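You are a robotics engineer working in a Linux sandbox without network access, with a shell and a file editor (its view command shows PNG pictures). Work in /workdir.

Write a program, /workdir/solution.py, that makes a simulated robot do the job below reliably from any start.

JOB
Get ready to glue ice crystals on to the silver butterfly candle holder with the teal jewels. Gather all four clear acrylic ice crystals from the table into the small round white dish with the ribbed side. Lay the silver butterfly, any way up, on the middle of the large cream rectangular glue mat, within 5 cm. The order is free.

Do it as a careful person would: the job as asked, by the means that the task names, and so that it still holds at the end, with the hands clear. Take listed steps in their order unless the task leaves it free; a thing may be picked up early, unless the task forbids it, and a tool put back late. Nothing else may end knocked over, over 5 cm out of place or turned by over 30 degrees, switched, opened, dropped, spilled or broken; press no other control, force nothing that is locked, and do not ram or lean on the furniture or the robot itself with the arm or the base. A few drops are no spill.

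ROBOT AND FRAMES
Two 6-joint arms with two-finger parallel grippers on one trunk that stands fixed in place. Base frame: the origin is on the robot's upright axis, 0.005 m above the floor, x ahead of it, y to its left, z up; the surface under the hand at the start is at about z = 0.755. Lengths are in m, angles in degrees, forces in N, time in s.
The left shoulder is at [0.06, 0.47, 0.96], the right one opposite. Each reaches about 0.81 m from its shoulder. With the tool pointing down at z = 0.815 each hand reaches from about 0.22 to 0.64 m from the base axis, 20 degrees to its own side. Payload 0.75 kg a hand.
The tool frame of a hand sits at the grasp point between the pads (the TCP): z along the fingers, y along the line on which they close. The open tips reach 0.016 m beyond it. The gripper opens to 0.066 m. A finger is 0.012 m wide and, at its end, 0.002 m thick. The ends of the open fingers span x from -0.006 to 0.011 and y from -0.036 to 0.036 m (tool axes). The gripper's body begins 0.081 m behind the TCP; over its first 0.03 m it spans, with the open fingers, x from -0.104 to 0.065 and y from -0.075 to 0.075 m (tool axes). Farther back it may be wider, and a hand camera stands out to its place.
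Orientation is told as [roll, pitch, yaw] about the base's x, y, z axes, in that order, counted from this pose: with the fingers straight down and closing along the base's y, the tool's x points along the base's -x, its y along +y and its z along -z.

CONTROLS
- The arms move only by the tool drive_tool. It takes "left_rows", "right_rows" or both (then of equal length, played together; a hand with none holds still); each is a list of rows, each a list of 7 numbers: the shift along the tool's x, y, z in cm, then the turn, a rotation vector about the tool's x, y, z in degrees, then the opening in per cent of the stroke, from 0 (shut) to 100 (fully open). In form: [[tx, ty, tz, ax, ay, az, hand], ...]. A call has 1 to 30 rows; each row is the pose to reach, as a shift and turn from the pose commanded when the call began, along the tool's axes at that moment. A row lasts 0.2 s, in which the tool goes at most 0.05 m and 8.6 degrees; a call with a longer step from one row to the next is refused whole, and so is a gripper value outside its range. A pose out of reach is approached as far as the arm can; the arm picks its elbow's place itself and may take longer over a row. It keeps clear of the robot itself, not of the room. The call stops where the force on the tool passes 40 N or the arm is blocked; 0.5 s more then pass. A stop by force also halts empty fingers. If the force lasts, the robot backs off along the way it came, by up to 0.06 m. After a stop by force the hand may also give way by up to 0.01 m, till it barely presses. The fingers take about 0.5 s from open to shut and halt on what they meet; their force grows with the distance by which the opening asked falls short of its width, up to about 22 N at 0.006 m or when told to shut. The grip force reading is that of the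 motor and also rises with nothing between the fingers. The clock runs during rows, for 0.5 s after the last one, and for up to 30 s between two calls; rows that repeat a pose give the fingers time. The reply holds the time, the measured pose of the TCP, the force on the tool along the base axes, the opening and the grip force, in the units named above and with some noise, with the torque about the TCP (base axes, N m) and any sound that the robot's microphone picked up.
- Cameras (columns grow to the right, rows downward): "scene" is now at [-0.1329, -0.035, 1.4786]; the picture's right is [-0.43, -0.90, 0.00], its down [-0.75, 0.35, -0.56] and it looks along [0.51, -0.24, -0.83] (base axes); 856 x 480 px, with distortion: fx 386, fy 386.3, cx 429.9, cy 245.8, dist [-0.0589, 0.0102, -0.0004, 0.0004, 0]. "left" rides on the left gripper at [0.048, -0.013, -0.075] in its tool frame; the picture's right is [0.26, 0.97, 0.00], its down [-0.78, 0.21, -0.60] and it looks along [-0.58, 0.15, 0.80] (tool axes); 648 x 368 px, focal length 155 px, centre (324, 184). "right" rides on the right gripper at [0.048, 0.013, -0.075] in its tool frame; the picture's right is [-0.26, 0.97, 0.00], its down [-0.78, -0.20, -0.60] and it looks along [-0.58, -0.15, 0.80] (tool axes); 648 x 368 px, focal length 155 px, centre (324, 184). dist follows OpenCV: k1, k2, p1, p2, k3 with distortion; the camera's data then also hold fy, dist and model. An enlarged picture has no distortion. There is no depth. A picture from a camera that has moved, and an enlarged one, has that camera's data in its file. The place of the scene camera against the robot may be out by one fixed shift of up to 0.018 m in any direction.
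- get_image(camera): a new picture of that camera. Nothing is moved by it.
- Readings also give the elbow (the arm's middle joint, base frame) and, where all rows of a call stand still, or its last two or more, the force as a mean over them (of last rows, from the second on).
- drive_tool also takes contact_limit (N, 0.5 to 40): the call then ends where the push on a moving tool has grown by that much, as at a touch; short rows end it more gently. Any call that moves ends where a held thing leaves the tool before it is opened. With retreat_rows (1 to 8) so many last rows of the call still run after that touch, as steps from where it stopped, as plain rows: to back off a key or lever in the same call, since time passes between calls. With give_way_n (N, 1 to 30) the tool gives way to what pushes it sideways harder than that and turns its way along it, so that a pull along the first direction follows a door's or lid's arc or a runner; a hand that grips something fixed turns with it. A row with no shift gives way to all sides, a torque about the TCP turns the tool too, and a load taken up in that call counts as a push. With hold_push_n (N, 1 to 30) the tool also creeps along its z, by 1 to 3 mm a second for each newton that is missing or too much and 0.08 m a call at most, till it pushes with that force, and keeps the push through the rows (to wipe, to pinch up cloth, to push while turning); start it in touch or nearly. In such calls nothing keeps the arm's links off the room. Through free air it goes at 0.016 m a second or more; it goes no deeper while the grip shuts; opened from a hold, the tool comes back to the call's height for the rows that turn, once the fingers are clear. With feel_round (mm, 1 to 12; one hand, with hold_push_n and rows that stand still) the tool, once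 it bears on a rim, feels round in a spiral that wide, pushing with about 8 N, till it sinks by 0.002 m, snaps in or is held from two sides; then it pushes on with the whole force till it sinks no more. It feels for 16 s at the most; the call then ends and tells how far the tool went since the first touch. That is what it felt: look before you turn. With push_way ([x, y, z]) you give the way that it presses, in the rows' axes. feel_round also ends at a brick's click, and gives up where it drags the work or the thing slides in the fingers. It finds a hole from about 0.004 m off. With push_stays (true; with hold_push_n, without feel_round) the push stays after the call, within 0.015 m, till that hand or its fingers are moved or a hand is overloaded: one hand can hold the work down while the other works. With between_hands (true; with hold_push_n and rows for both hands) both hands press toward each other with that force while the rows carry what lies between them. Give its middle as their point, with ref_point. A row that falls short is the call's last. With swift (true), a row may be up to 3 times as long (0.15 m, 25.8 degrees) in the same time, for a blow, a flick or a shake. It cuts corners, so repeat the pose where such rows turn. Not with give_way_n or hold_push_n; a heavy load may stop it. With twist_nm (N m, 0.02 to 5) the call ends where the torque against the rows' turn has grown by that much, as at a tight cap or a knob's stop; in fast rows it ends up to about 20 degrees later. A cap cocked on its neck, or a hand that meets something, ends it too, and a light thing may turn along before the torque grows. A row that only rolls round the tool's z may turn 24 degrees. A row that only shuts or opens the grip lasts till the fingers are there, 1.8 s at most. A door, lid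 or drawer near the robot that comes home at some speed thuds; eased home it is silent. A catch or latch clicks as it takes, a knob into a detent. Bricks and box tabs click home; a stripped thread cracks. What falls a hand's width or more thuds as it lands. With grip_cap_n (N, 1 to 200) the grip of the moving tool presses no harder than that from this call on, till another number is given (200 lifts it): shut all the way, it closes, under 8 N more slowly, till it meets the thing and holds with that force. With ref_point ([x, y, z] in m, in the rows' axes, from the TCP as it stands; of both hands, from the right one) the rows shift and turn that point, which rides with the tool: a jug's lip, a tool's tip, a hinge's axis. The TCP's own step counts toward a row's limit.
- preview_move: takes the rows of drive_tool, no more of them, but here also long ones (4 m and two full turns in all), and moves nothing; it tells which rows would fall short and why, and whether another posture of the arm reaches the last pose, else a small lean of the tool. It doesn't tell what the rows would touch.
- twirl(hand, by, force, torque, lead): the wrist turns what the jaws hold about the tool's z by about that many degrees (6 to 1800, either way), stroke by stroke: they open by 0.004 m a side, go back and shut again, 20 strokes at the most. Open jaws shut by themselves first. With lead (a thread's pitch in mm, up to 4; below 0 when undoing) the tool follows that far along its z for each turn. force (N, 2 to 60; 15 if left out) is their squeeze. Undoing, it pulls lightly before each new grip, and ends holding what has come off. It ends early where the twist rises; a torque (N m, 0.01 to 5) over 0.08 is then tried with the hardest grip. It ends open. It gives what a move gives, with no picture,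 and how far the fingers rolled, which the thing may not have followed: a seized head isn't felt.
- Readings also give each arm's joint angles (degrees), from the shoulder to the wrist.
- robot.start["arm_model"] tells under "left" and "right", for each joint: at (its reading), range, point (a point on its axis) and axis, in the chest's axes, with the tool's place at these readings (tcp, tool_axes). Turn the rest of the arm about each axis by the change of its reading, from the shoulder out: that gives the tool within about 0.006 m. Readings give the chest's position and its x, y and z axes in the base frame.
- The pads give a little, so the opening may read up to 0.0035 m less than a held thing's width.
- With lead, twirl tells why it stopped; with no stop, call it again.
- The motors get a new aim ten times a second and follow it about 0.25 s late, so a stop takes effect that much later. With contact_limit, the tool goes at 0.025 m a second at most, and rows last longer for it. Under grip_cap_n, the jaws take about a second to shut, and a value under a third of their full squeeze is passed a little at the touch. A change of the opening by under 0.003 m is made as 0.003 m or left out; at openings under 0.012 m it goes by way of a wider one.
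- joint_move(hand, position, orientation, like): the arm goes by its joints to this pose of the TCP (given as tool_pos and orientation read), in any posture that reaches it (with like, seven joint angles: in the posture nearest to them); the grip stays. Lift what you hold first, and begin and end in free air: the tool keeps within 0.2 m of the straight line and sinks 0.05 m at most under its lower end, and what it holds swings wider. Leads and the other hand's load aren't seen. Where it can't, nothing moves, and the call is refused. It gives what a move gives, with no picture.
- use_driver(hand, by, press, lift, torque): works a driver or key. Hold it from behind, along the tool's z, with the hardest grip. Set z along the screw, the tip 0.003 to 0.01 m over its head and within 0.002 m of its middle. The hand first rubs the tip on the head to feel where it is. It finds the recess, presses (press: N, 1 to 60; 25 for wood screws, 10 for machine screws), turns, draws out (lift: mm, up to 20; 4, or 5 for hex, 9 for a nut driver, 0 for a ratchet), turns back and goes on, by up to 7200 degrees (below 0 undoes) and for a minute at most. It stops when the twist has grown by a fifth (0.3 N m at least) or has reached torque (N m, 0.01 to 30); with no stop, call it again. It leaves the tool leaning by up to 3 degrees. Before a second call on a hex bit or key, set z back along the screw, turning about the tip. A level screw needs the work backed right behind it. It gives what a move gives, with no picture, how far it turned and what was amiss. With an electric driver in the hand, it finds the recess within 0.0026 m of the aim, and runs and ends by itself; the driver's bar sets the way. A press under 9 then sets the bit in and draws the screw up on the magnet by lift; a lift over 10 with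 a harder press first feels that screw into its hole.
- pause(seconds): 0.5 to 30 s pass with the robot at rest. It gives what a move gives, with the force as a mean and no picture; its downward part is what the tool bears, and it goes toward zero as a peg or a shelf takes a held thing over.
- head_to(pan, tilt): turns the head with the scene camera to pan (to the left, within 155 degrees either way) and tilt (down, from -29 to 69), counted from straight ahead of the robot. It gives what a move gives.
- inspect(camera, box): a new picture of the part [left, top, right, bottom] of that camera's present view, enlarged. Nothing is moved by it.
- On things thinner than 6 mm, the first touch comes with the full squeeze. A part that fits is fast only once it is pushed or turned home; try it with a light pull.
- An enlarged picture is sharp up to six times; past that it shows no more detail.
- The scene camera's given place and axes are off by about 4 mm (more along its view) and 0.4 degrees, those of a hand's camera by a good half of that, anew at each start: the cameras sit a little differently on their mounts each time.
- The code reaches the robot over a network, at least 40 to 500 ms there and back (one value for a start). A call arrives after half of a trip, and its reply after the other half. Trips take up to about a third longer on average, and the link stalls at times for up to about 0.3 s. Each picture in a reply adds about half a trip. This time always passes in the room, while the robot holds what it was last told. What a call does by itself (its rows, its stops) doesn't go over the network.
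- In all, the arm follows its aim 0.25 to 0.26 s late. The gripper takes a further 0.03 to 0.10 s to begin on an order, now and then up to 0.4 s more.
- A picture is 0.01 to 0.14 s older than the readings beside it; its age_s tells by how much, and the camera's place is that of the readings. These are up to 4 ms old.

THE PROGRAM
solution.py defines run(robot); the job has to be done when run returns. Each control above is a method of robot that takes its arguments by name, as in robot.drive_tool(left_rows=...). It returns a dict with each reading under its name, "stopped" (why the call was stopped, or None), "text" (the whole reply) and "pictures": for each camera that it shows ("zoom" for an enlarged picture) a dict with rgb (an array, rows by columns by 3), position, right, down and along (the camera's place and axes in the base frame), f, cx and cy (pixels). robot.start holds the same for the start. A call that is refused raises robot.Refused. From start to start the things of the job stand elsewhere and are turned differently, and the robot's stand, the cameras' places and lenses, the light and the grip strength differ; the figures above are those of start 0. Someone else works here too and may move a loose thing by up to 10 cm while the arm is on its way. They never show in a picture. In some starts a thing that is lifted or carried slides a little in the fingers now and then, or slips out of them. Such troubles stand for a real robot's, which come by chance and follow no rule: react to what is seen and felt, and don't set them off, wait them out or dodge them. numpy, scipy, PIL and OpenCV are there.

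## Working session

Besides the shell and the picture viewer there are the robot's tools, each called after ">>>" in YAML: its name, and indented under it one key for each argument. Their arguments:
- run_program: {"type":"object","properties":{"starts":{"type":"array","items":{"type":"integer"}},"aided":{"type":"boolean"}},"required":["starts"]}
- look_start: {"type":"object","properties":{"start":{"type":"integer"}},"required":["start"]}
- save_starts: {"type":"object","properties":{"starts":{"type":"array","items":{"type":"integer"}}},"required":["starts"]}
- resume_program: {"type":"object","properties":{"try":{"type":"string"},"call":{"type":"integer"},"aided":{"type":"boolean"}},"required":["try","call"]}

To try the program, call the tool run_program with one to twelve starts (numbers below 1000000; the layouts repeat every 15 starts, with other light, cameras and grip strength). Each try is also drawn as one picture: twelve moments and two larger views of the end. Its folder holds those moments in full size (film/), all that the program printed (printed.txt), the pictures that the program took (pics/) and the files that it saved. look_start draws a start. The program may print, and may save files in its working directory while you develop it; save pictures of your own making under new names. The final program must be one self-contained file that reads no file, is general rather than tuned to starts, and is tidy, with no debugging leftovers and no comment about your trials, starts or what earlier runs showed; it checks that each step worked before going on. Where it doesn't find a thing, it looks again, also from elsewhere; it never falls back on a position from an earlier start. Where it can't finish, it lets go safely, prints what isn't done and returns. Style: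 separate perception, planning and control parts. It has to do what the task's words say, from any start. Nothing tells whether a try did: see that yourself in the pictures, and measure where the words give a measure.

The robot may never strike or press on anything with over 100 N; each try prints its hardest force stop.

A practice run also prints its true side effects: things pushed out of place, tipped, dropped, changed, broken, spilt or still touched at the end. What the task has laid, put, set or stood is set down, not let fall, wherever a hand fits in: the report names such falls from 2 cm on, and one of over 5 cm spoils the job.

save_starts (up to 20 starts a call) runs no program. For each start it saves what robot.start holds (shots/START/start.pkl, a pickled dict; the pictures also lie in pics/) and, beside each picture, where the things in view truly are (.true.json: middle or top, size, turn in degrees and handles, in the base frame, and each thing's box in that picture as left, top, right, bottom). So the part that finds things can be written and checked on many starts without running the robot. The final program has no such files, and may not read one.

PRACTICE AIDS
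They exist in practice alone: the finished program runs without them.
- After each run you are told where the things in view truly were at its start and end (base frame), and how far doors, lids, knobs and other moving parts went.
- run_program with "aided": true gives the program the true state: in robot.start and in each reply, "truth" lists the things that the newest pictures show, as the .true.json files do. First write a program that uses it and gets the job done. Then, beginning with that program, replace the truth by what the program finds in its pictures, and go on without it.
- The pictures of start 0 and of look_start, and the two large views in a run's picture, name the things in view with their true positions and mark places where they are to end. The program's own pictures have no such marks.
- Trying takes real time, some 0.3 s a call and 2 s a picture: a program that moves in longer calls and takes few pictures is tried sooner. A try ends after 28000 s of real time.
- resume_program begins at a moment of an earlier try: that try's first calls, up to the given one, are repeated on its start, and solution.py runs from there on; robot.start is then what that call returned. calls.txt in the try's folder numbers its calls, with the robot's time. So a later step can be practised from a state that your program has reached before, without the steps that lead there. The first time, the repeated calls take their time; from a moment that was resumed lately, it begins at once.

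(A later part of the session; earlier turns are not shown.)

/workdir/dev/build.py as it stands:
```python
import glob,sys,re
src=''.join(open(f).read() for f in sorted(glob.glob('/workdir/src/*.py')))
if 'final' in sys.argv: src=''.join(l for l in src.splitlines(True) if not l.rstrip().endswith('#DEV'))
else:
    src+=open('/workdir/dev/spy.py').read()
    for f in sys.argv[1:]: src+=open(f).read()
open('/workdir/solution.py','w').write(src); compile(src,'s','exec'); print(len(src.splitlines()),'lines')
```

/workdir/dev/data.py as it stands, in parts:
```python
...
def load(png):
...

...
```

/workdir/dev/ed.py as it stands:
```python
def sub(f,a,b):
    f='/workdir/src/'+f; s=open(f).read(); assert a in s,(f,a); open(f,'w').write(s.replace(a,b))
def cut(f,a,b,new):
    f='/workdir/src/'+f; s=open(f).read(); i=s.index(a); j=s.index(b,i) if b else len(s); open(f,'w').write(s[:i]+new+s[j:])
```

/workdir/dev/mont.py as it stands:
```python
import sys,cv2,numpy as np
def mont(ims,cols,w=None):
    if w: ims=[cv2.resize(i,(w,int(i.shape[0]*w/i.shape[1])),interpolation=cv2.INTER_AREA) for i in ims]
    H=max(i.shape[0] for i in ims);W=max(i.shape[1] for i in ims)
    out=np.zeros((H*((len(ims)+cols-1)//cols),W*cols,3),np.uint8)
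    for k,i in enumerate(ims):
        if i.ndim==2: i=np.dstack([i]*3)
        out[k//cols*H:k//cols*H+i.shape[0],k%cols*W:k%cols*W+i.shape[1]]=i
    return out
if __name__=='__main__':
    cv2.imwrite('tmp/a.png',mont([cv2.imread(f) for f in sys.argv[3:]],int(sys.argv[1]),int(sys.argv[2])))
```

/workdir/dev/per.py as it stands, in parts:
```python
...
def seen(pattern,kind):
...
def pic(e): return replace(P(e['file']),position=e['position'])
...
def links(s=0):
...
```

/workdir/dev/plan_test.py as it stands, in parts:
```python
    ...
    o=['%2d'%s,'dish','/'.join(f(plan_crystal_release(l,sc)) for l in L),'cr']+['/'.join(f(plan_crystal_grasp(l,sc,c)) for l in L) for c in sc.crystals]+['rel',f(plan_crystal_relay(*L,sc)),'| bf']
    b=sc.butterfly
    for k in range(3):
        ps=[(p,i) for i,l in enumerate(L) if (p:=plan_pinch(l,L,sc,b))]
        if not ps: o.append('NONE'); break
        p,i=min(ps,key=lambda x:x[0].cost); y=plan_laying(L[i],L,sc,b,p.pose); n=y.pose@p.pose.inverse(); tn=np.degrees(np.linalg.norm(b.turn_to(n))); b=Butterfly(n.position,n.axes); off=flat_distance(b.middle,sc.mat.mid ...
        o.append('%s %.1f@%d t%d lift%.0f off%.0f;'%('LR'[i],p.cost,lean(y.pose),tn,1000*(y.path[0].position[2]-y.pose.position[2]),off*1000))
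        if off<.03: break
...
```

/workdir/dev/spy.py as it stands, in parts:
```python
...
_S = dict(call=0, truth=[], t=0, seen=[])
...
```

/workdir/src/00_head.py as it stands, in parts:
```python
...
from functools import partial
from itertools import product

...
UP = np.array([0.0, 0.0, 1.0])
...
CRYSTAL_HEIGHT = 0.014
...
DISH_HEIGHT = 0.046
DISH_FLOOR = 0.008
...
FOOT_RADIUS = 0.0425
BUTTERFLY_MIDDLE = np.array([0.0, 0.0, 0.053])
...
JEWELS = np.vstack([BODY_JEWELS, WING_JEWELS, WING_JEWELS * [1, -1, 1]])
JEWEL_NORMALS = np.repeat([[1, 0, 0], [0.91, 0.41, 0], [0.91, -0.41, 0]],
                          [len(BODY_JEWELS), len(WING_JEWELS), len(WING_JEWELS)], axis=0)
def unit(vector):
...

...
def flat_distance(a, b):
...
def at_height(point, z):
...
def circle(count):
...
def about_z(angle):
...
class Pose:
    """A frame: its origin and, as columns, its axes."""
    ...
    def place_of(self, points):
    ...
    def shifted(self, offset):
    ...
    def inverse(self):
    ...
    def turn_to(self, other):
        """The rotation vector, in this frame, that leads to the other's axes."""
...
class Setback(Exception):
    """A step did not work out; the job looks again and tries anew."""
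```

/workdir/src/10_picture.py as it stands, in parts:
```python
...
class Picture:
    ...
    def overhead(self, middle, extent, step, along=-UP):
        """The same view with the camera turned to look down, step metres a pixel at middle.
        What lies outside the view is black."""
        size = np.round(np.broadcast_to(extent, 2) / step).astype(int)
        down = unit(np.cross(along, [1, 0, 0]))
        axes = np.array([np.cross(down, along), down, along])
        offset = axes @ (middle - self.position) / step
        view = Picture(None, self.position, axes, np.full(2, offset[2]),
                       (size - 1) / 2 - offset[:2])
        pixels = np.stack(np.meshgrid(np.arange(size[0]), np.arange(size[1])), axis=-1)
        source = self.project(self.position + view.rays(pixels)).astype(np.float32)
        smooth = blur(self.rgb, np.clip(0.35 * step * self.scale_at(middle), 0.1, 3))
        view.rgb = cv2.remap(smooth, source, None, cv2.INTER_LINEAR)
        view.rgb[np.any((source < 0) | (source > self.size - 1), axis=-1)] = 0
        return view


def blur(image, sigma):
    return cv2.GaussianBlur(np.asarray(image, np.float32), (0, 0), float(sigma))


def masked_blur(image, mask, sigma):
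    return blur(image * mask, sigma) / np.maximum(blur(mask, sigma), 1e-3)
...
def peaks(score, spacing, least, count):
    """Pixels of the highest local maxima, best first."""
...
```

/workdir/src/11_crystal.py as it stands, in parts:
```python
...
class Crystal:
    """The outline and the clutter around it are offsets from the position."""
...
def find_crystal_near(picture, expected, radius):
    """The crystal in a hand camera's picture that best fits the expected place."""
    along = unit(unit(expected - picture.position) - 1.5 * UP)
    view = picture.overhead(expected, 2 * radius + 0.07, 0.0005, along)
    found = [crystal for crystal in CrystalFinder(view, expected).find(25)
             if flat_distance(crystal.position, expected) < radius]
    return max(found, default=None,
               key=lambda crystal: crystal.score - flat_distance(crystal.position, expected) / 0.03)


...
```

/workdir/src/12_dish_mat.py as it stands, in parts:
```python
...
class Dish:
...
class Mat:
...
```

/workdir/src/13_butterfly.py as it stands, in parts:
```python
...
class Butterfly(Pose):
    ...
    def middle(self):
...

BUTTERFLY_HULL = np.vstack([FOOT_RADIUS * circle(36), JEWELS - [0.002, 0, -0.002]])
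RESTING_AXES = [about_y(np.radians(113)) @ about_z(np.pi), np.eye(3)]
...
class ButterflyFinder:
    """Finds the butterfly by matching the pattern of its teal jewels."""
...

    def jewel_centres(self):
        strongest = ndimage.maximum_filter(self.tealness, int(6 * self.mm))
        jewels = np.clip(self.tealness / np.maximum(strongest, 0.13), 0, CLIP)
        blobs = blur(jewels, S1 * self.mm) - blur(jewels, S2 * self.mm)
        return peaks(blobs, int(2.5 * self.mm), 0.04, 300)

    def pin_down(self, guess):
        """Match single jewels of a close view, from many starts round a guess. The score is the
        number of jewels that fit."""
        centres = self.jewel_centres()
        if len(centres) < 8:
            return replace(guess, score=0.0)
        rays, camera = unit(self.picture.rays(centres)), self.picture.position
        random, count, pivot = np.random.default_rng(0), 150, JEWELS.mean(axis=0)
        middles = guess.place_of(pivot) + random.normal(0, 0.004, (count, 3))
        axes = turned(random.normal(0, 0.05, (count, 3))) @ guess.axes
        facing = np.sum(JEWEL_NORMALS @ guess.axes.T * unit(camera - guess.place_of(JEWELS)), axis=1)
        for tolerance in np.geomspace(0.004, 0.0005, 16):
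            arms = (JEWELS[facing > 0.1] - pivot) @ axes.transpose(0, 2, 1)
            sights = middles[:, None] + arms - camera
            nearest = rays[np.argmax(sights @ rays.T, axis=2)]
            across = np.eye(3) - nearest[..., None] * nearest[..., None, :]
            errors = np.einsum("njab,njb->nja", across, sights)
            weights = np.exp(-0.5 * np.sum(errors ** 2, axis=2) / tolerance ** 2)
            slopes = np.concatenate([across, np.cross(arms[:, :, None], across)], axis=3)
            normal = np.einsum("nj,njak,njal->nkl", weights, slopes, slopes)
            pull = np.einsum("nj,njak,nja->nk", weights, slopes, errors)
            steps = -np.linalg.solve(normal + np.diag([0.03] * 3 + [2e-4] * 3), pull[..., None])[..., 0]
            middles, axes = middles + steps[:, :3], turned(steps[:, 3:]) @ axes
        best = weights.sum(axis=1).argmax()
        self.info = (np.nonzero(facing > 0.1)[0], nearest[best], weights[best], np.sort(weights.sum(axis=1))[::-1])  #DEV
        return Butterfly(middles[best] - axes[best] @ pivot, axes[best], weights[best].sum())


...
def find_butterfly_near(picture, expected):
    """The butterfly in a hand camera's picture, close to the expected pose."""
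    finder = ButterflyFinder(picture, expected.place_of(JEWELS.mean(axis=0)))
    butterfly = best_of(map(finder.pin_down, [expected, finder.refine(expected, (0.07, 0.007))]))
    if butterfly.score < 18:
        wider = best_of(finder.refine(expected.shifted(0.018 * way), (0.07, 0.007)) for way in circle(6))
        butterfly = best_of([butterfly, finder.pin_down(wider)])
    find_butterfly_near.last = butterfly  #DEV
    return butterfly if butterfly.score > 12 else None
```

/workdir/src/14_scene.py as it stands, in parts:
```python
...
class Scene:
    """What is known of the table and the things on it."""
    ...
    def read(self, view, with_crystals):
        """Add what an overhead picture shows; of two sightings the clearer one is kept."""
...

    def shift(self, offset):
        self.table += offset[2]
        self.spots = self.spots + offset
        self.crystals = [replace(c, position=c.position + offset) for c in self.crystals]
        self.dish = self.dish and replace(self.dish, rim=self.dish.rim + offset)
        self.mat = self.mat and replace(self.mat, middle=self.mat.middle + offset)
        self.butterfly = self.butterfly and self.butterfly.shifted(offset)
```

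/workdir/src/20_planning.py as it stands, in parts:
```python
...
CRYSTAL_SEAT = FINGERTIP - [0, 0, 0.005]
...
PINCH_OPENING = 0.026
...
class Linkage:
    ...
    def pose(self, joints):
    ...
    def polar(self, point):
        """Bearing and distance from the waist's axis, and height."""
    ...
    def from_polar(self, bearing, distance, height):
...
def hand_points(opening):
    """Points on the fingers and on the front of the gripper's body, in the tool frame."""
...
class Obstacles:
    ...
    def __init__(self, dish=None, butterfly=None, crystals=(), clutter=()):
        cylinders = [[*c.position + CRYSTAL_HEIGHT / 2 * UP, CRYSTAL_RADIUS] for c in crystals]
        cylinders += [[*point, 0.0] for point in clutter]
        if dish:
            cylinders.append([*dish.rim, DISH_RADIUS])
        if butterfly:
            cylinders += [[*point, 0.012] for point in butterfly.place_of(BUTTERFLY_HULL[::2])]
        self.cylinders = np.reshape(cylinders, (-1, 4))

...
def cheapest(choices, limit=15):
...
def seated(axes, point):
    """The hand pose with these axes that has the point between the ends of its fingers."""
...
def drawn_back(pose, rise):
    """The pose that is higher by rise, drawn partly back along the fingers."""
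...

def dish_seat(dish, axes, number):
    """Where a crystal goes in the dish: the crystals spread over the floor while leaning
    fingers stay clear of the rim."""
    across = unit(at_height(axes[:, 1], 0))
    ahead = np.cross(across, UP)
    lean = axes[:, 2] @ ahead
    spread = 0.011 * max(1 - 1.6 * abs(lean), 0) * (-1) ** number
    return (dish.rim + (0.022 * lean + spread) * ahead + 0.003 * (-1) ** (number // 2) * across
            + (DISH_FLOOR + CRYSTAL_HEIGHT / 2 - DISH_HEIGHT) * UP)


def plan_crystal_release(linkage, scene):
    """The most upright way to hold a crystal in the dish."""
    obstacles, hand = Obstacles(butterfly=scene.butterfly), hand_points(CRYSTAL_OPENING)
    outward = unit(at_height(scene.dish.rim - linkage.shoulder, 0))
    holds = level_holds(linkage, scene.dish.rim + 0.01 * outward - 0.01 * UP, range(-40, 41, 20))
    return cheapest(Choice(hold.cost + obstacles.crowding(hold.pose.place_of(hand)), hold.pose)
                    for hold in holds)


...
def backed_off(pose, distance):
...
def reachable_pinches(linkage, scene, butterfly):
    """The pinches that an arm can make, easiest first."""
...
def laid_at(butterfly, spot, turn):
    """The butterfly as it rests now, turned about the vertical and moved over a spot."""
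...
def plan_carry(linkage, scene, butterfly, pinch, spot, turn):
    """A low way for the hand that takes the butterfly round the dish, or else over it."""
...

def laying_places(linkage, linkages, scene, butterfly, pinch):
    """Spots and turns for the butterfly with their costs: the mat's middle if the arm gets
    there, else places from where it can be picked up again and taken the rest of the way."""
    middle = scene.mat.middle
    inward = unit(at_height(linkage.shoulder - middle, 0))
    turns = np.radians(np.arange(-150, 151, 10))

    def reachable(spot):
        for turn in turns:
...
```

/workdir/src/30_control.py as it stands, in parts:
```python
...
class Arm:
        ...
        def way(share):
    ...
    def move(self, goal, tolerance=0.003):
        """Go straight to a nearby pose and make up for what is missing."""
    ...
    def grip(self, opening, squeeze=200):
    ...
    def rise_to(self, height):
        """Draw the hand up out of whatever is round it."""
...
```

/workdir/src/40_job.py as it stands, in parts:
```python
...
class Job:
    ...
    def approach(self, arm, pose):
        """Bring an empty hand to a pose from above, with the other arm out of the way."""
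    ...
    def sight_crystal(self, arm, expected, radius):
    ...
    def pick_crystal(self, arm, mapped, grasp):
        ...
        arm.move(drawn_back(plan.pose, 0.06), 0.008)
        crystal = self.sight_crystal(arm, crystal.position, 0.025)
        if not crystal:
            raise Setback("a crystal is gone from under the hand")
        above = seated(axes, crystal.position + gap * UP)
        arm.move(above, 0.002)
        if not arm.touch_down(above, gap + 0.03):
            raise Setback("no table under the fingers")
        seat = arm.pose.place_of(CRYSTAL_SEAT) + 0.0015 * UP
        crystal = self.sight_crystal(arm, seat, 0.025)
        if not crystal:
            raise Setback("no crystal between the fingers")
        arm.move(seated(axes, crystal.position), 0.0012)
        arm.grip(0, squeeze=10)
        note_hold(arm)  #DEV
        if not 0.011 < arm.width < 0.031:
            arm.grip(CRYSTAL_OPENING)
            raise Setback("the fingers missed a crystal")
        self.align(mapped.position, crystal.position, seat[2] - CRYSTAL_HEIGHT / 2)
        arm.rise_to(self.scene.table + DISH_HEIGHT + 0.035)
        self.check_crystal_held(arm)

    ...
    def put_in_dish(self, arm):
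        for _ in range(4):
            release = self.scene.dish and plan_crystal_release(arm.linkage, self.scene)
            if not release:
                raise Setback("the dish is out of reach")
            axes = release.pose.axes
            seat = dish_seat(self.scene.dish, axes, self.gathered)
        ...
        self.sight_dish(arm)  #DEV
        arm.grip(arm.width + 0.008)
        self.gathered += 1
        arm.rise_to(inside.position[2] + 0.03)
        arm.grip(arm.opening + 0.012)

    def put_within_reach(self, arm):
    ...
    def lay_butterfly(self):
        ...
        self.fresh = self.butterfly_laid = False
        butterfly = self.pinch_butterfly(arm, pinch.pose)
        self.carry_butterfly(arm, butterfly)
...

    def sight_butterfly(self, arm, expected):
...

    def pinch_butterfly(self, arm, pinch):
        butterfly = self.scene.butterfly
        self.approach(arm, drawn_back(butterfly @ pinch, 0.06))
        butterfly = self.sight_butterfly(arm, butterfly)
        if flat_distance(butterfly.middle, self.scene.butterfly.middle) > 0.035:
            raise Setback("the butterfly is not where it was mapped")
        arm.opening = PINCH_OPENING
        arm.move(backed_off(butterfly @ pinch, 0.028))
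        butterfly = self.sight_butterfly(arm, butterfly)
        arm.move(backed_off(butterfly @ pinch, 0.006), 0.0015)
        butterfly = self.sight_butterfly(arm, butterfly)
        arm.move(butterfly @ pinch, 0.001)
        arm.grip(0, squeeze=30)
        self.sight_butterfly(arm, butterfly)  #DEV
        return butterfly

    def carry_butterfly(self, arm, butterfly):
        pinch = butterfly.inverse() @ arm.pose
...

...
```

View /workdir/tmp/a.png

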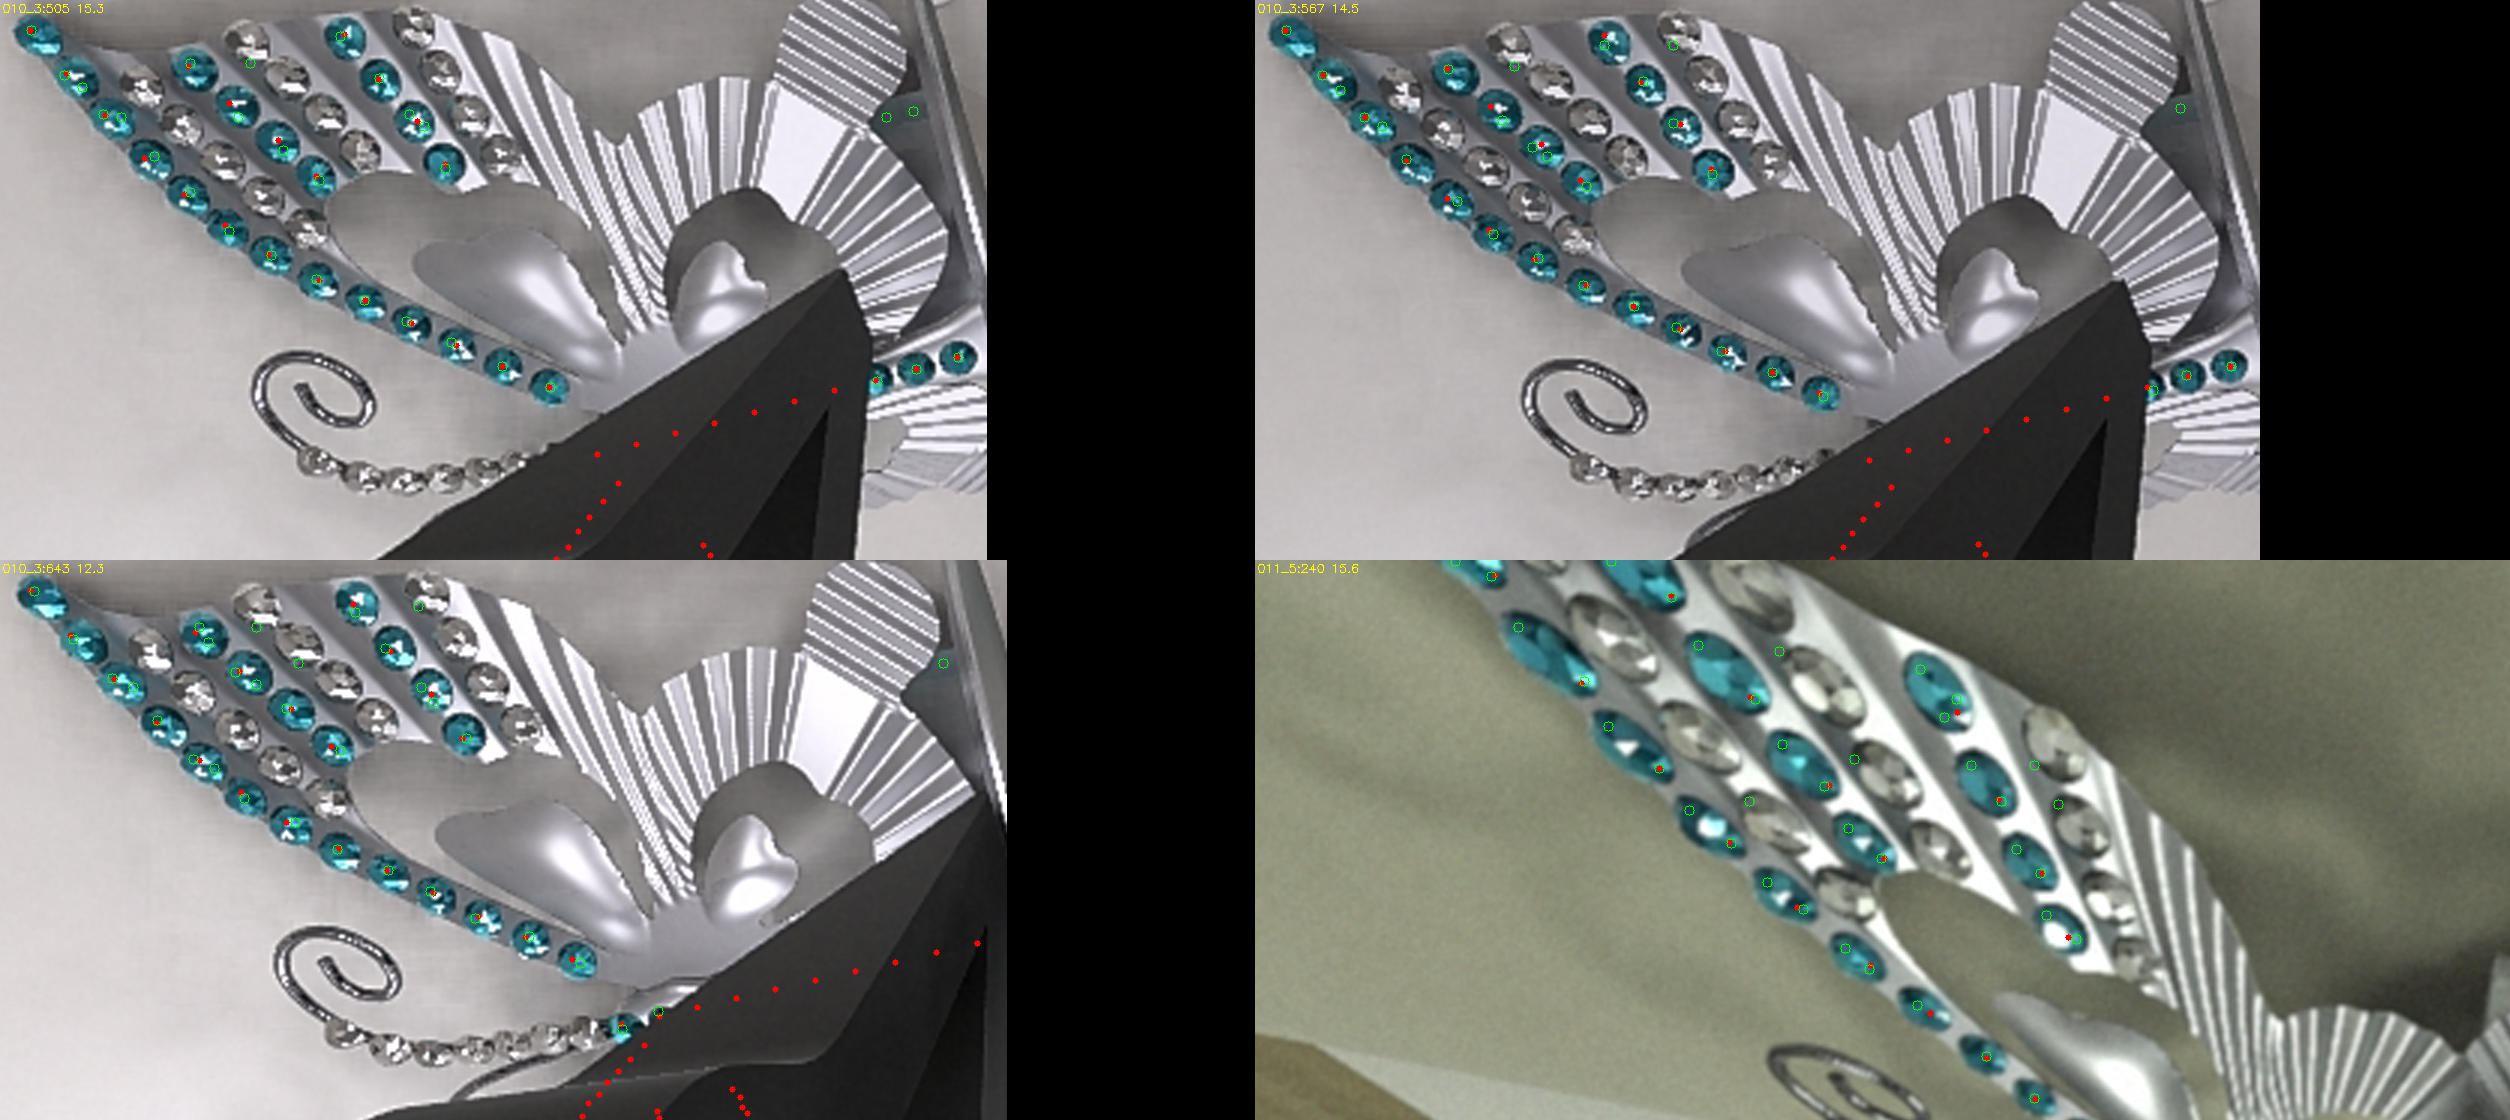

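```bash
cd /workdir/dev && python3 - <<'E'
from ed import *
cut('13_butterfly.py','        jewels = np.clip(self.tealness','        blobs = blur','''        jewels = np.clip(self.tealness / np.maximum(CLIP * strongest, 0.09), 0, 1)
        solid = jewels > 0.6
        jewels[ndimage.binary_dilation(ndimage.binary_fill_holes(solid) & ~solid)] = 1
''')
sub('13_butterfly.py','return peaks(blobs, int(2.5 * self.mm), 0.04, 300)','return peaks(blobs, int(SP * self.mm), 0.06, 300)')
sub('13_butterfly.py','''    finder = ButterflyFinder(picture, expected.place_of(JEWELS.mean(axis=0)))
''','''    middle = expected.place_of(JEWELS.mean(axis=0))
    finder = ButterflyFinder(picture.facing(middle, 0.2, 0.00035), middle)
''')
sub('10_picture.py','''        return view


def blur''','''        return view

    def facing(self, middle, extent, step):
        """The same view with the camera turned to look straight at middle."""
        return self.overhead(middle, extent, step, unit(middle - self.position))


def blur''')
E
cd .. && python3 - <<'E'
import sys; sys.path.insert(0,'dev')
import per
from per import *
E=list(seen('01[01]_*','butterfly'))[::2]; B=[Butterfly(*e['found']) for e in E]; PP=[pic(e).facing(b.place_of(JEWELS.mean(0)),.2,.00035) for e,b in zip(E,B)]
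for per.CLIP,per.S1,per.S2,per.SP in [(.7,1.4,2.2,3),(.7,1.4,2.2,5),(.55,1.4,2.2,5),(.7,1.7,2.4,5),(.55,1.1,2.,5),(.9,1.5,2.2,5)]:
    r=[ButterflyFinder(p,b.place_of(JEWELS.mean(0))).pin_down(b).score for b,p in zip(B,PP)]
    print(per.CLIP,per.S1,per.S2,np.mean(r).round(1),np.round(r).astype(int))
E
```

```text
0.7 1.4 2.2 22.4 [25 21 24 23 24 21 22 25 21 25 20 22 20 26 22 21 28 26 27 26 23 24 19 22 20 19 21 25 21 21 18 23 21 21 17]
0.7 1.4 2.2 22.4 [25 21 24 23 24 21 22 25 21 25 20 22 20 26 21 21 28 26 26 26 23 24 19 22 20 20 21 25 21 21 18 23 21 21 17]
0.55 1.4 2.2 22.3 [26 21 24 23 24 21 22 27 21 25 20 22 19 26 22 20 28 26 25 27 22 24 19 22 20 20 21 24 21 21 17 23 21 22 17]
0.7 1.7 2.4 22.3 [25 22 25 23 25 21 22 25 21 25 20 22 20 23 21 21 27 24 21 27 23 24 20 22 21 20 21 25 22 21 19 22 20 21 17]
0.55 1.1 2.0 18.9 [26 16 19 18 24 17 18 24 16 23 16 19 15 24 20 18 25 25 23 22 17 19 13 19 17 18 17 20 17 16 13 21 15 18 14]
0.9 1.5 2.2 21.9 [25 22 24 23 24 21 22 25 20 24 20 21 19 25 20 20 27 25 25 26 23 24 20 22 20 19 19 25 21 21 18 23 20 21 16]
```

```bash
cd /workdir/dev && python3 - <<'E'
from ed import *
cut('13_butterfly.py','    def jewel_centres','    def pin_down','''    def jewel_centres(self):
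        """The pixels in the middles of the teal jewels, with their glints filled in."""
        strongest = ndimage.maximum_filter(self.tealness, int(6 * self.mm))
        jewels = np.clip(self.tealness / np.maximum(0.65 * strongest, 0.09), 0, 1)
        solid = jewels > 0.6
        jewels[ndimage.binary_dilation(ndimage.binary_fill_holes(solid) & ~solid)] = 1
        blobs = blur(jewels, 1.5 * self.mm) - blur(jewels, 2.3 * self.mm)
        return peaks(blobs, int(4 * self.mm), 0.06, 300)

''')
sub('13_butterfly.py','''BUTTERFLY_HULL = np.vstack([FOOT_RADIUS * circle(36), JEWELS - [0.002, 0, -0.002]])''',
'''BUTTERFLY_HULL = np.vstack([FOOT_RADIUS * circle(18), JEWELS[::2], WING_EDGE, WING_EDGE * [1, -1, 1]])''')
sub('00_head.py','''JEWEL_NORMALS =''','''WING_EDGE = np.array([[10, 50, 10], [10, 50, 45], [5, 60, 80], [2.4, 62.5, 107.2], [28, 15, 95]]) / 1000
JEWEL_NORMALS =''')
sub('20_planning.py','BUTTERFLY_HULL[::2]','BUTTERFLY_HULL')
sub('14_scene.py','''    def shift(self, offset):''','''    def margin(self, points):
        """How far each point lies inside the free surface; negative outside it."""
        return np.max(self.room - flat_distance(points[:, None], self.spots), axis=1, initial=-1.0)

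    def shift(self, offset):''')
cut('20_planning.py','def dish_seat','def plan_crystal_release','''def dish_seat(dish, axes, number):
    """Where a crystal goes in the dish: the crystals spread over the floor while leaning
    fingers stay clear of the rim."""
    ahead = unit(np.cross(axes[:, 1], UP))
    lean = axes[:, 2] @ ahead
    spread = 0.009 * max(1 - 1.6 * abs(lean), 0) * (-1) ** number
    return (dish.rim + (0.002 + 0.02 * lean + spread) * ahead
            + (DISH_FLOOR + CRYSTAL_HEIGHT / 2 - DISH_HEIGHT) * UP)


''')
cut('20_planning.py','def laying_places',None,'''def laying_places(linkage, scene, butterfly, pinch):
    """Reachable spots and turns for the butterfly with their costs, best first: on the mat's
    middle, or else near it where the table is free."""
    bearing, distance, _ = linkage.polar(scene.mat.middle)
    spots = [linkage.from_polar(bearing, distance - short, 0) for short in (0, 0.01, 0.02)]
    relays = np.array([linkage.from_polar(bearing + aside, reach, 0)
                       for aside in np.linspace(-0.3, 0.3, 9) for reach in np.arange(0.5, 0.78, 0.025)])
    for group in (spots, relays[scene.margin(relays) > 0.05]):
        places = []
        for spot, turn in product(group, np.radians(np.arange(-150, 151, 10))):
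            strain = linkage.strain((laid_at(butterfly, spot, turn) @ pinch).shifted(0.03 * UP))
            if np.isfinite(strain):
                off = flat_distance(spot, scene.mat.middle)
                places.append((strain + 0.2 * turn ** 2 + min(60 * off, 3 + 8 * off), spot, turn))
        yield sorted(places, key=lambda place: place[0])


def onward_cost(linkages, scene, laid):
    """The cost of taking the butterfly from where it is laid to the mat's middle."""
    if flat_distance(laid.middle, scene.mat.middle) < 0.025:
        return 0.0
    if scene.margin(laid.place_of(BUTTERFLY_HULL)).min() < 0.005:
        return np.inf
    return 2 + min((pinch.cost for taker in linkages
                    if flat_distance(taker.shoulder, scene.mat.middle) < 0.7
                    for pinch in reachable_pinches(taker, scene, laid)), default=np.inf)


def plan_laying(linkage, linkages, scene, butterfly, pinch):
    """Where to take the pinched butterfly, and by which way."""
    def workable(places):
        for cost, spot, turn in places:
            cost += onward_cost(linkages, scene, laid_at(butterfly, spot, turn))
            if np.isfinite(cost):
                carry = plan_carry(linkage, scene, butterfly, pinch, spot, turn)
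                yield carry and replace(carry, cost=cost + carry.cost)

    for places in laying_places(linkage, scene, butterfly, pinch):
        laying = cheapest(islice(workable(places), 10), np.inf)
        if laying:
            return laying
    return None


@dataclass
class Pinch:
    """The hand in the butterfly's frame as it meets the foot, and once the jaws have squared it."""
    cost: float
    meeting: Pose
    holding: Pose


def plan_pinch(linkage, linkages, scene, butterfly):
    """The pinch that is best for both taking the butterfly and laying it down. At the edge of
    its reach the hand may meet the foot askew."""
    top = Pose(butterfly.place_of([FOOT_RADIUS, 0, 0]), np.eye(3))
    best = None
    for skew in np.radians([0, -8, 8, -16, 16, -24, 24]):
        penalty = 12 * abs(skew)
        if best and best.cost < 6 + penalty:
            break
        squared = top @ Pose(np.zeros(3), about_z(skew)) @ top.inverse() @ butterfly
        squared = Butterfly(squared.position, squared.axes)
        for pinch in reachable_pinches(linkage, scene, squared)[:4]:
            laying = plan_laying(linkage, linkages, scene, squared, pinch.pose)
            if laying:
                best = cheapest([best, Pinch(penalty + pinch.cost + laying.cost,
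                                             butterfly.inverse() @ squared @ pinch.pose, pinch.pose)], 30)
    return best


''')
sub('00_head.py','from itertools import product','from itertools import islice, product')
s=open('plan_test.py').read()
s=s.replace("y=plan_laying(L[i],L,sc,b,p.pose); n=y.pose@p.pose.inverse();","q=b@p.meeting@p.holding.inverse(); sk=np.degrees(np.linalg.norm(b.turn_to(q))); b=Butterfly(q.position,q.axes); y=plan_laying(L[i],L,sc,b,p.holding); n=y.pose@p.holding.inverse();")
s=s.replace("o.append('%s %.1f@%d t%d lift%.0f off%.0f;'%('LR'[i],","o.append('%s sk%.0f %.1f@%d t%d lift%.0f off%.0f;'%('LR'[i],sk,")
s=s.replace("    b=sc.butterfly\n","    if 'short' in sys.argv: o=o[:1]\n    b=sc.butterfly\n")
open('plan_test.py','w').write(s)
E
cd .. && python3 dev/plan_test.py short; python3 - <<'E'
import sys; sys.path.insert(0,'dev')
from per import *
t,rim,mid,bp,ba,spots,room=pickle.load(open('tmp/s6.pkl','rb')); L=links()
b=Butterfly(bp,ba,1); sc=Scene(t,[],Dish(rim,1),Mat(mid,1.25,1),b,spots,room)
t0=time.time(); p=plan_pinch(L[0],L,sc,b); print(p.cost,time.time()-t0); y=plan_laying(L[0],L,sc,b,p.holding); print((y.pose@p.holding.inverse()).place_of(BUTTERFLY_MIDDLE)-mid)
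E
```

```text
 0 R sk0 2.5@36 t29 lift30 off0; 1s
 1 L sk0 1.5@41 t29 lift30 off0; 1s
 2 L sk0 1.4@36 t19 lift30 off0; 1s
 3 R sk0 1.5@27 t10 lift30 off0; 1s
 4 L sk0 2.1@47 t29 lift30 off0; 1s
 5 L sk0 2.2@41 t50 lift30 off0; 1s
 6 L sk0 8.5@53 t29 lift30 off98; R sk0 1.4@31 t20 lift30 off0; 6s
 7 L sk0 5.0@53 t40 lift30 off10; 1s
 8 L sk0 2.3@47 t19 lift30 off0; 1s
 9 L sk0 4.1@53 t29 lift30 off10; 1s
10 L sk0 4.2@47 t40 lift30 off20; 1s
11 R sk16 11.3@65 t79 lift30 off0; 1s
12 L sk0 2.1@41 t40 lift30 off0; 1s
13 L sk0 2.3@47 t39 lift30 off0; 1s
14 L sk0 3.0@53 t29 lift30 off0; 1s
15 R sk0 1.6@31 t29 lift30 off0; 1s
16 L sk0 1.3@27 t20 lift30 off0; 1s
17 L sk0 3.0@47 t39 lift30 off0; 1s
18 R sk0 4.1@41 t39 lift30 off0; 1s
19 L sk0 1.3@27 t10 lift30 off0; 1s
21 L sk0 2.2@41 t49 lift30 off0; 1s
23 R sk0 1.4@27 t10 lift30 off0; 1s
24 L sk0 1.8@41 t40 lift30 off0; 1s
25 L sk0 4.2@47 t50 lift30 off20; 1s
26 L sk0 3.5@53 t29 lift30 off0; 1s
27 R sk0 1.8@31 t29 lift30 off0; 1s
29 L sk0 1.6@41 t29 lift30 off0; 1s
30 NONE 0s
39 L sk0 5.6@53 t39 lift30 off20; 1s
45 L sk8 14.8@65 t29 lift75 off148; R sk0 4.2@41 t0 lift75 off0; 6s
52 L sk0 3.7@47 t40 lift30 off10; 1s
64 L sk0 1.4@36 t40 lift30 off0; 1s
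68 L sk0 9.5@36 t60 lift30 off97; L sk0 3.9@47 t10 lift30 off10; 7s
70 L sk0 6.4@53 t40 lift30 off20; 1s
78 L sk0 4.0@53 t29 lift30 off0; 1s
86 L sk0 6.0@59 t29 lift30 off20; 1s
93 L sk0 5.3@53 t39 lift30 off20; 1s
10.856402231541315 3.3759925365448
[-0.1088  0.1696  0.0192]
```

```bash
cd /workdir/dev && python3 - <<'E'
from ed import *
cut('11_crystal.py','    along = unit(unit(expected','    found = [','''    view = picture.facing(expected, 2 * radius + 0.07, 0.0005)
''')
cut('40_job.py','        seat = arm.pose.place_of(CRYSTAL_SEAT) + 0.0015','        arm.grip(0, squeeze=10)','''        table = arm.pose.place_of(hand_points(arm.width))[:, 2].min()
        seat = arm.pose.place_of(CRYSTAL_SEAT) + 0.0015 * UP
        crystal = self.sight_crystal(arm, at_height(seat, table + CRYSTAL_HEIGHT / 2), 0.025)
        if not crystal:
            raise Setback("no crystal between the fingers")
        arm.move(seated(axes, at_height(crystal.position + 0.005 * axes[:, 2], seat[2])), 0.0012)
''')
sub('40_job.py','seat[2] - CRYSTAL_HEIGHT / 2)','table)')
sub('40_job.py','''        arm.grip(arm.width + 0.008)
        self.gathered += 1
        arm.rise_to(inside.position[2] + 0.03)
        arm.grip(arm.opening + 0.012)
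''','''        arm.grip(arm.width + 0.007)
        self.gathered += 1
        arm.rise_to(inside.position[2] + 0.03)
        arm.grip(arm.opening + 0.01)
''')
sub('40_job.py','self.pinch_butterfly(arm, pinch.pose)','self.pinch_butterfly(arm, pinch)')
cut('40_job.py','    def pinch_butterfly','    def carry_butterfly','''    def pinch_butterfly(self, arm, pinch):
        butterfly = self.scene.butterfly
        self.approach(arm, drawn_back(butterfly @ pinch.meeting, 0.06))
        butterfly = self.sight_butterfly(arm, butterfly)
        if flat_distance(butterfly.middle, self.scene.butterfly.middle) > 0.035:
            raise Setback("the butterfly is not where it was mapped")
        arm.opening = PINCH_OPENING
        for gap, tolerance in ((0.028, 0.003), (0.006, 0.0015)):
            arm.move(backed_off(butterfly @ pinch.meeting, gap), tolerance)
            butterfly = self.sight_butterfly(arm, butterfly)
        arm.move(butterfly @ pinch.meeting, 0.001)
        arm.grip(0, squeeze=30)
        return self.sight_butterfly(arm, arm.pose @ pinch.holding.inverse())

''')
E
cat > aid.py <<'E'

_survey, _sight = Job.survey, Job.sight_crystal
def _aided_survey(self, complete, with_crystals):
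    _survey(self, (lambda s: s.dish) if with_crystals else complete, with_crystals)
    if with_crystals:
        s = self.scene; true = [at_height(t["centre"], s.table + .007) for t in _S["wide"] if "crystal" in t["name"]]
        true = [p for p in true if flat_distance(p, s.dish.rim) > 0.06]
        s.crystals = [min([c for c in s.crystals if flat_distance(c.position, p) < 0.035], key=lambda c: flat_distance(c.position, p), default=Crystal(p, 0.012 * circle(36), 0.01)) for p in true]
def _aided_sight(self, arm, expected, radius):
    c = _sight(self, arm, expected, radius)
    true = [at_height(t["centre"], expected[2]) for t in _S["truth"] if "crystal" in t["name"] and flat_distance(t["centre"], expected) < radius]
    if not c and true:
        print("AID"); c = Crystal(min(true, key=lambda p: flat_distance(p, expected)), 0.012 * circle(36), 0.01)
    return c
Job.survey, Job.sight_crystal = _aided_survey, _aided_sight
E
cd .. && grep -n "replace(guess" src/13_butterfly.py && sed -i 's/return replace(guess, score=0.0)/return Butterfly(guess.position, guess.axes)/' src/13_butterfly.py && python3 dev/build.py dev/aid.py
```

```text
94:            return replace(guess, score=0.0)
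1693 lines
```

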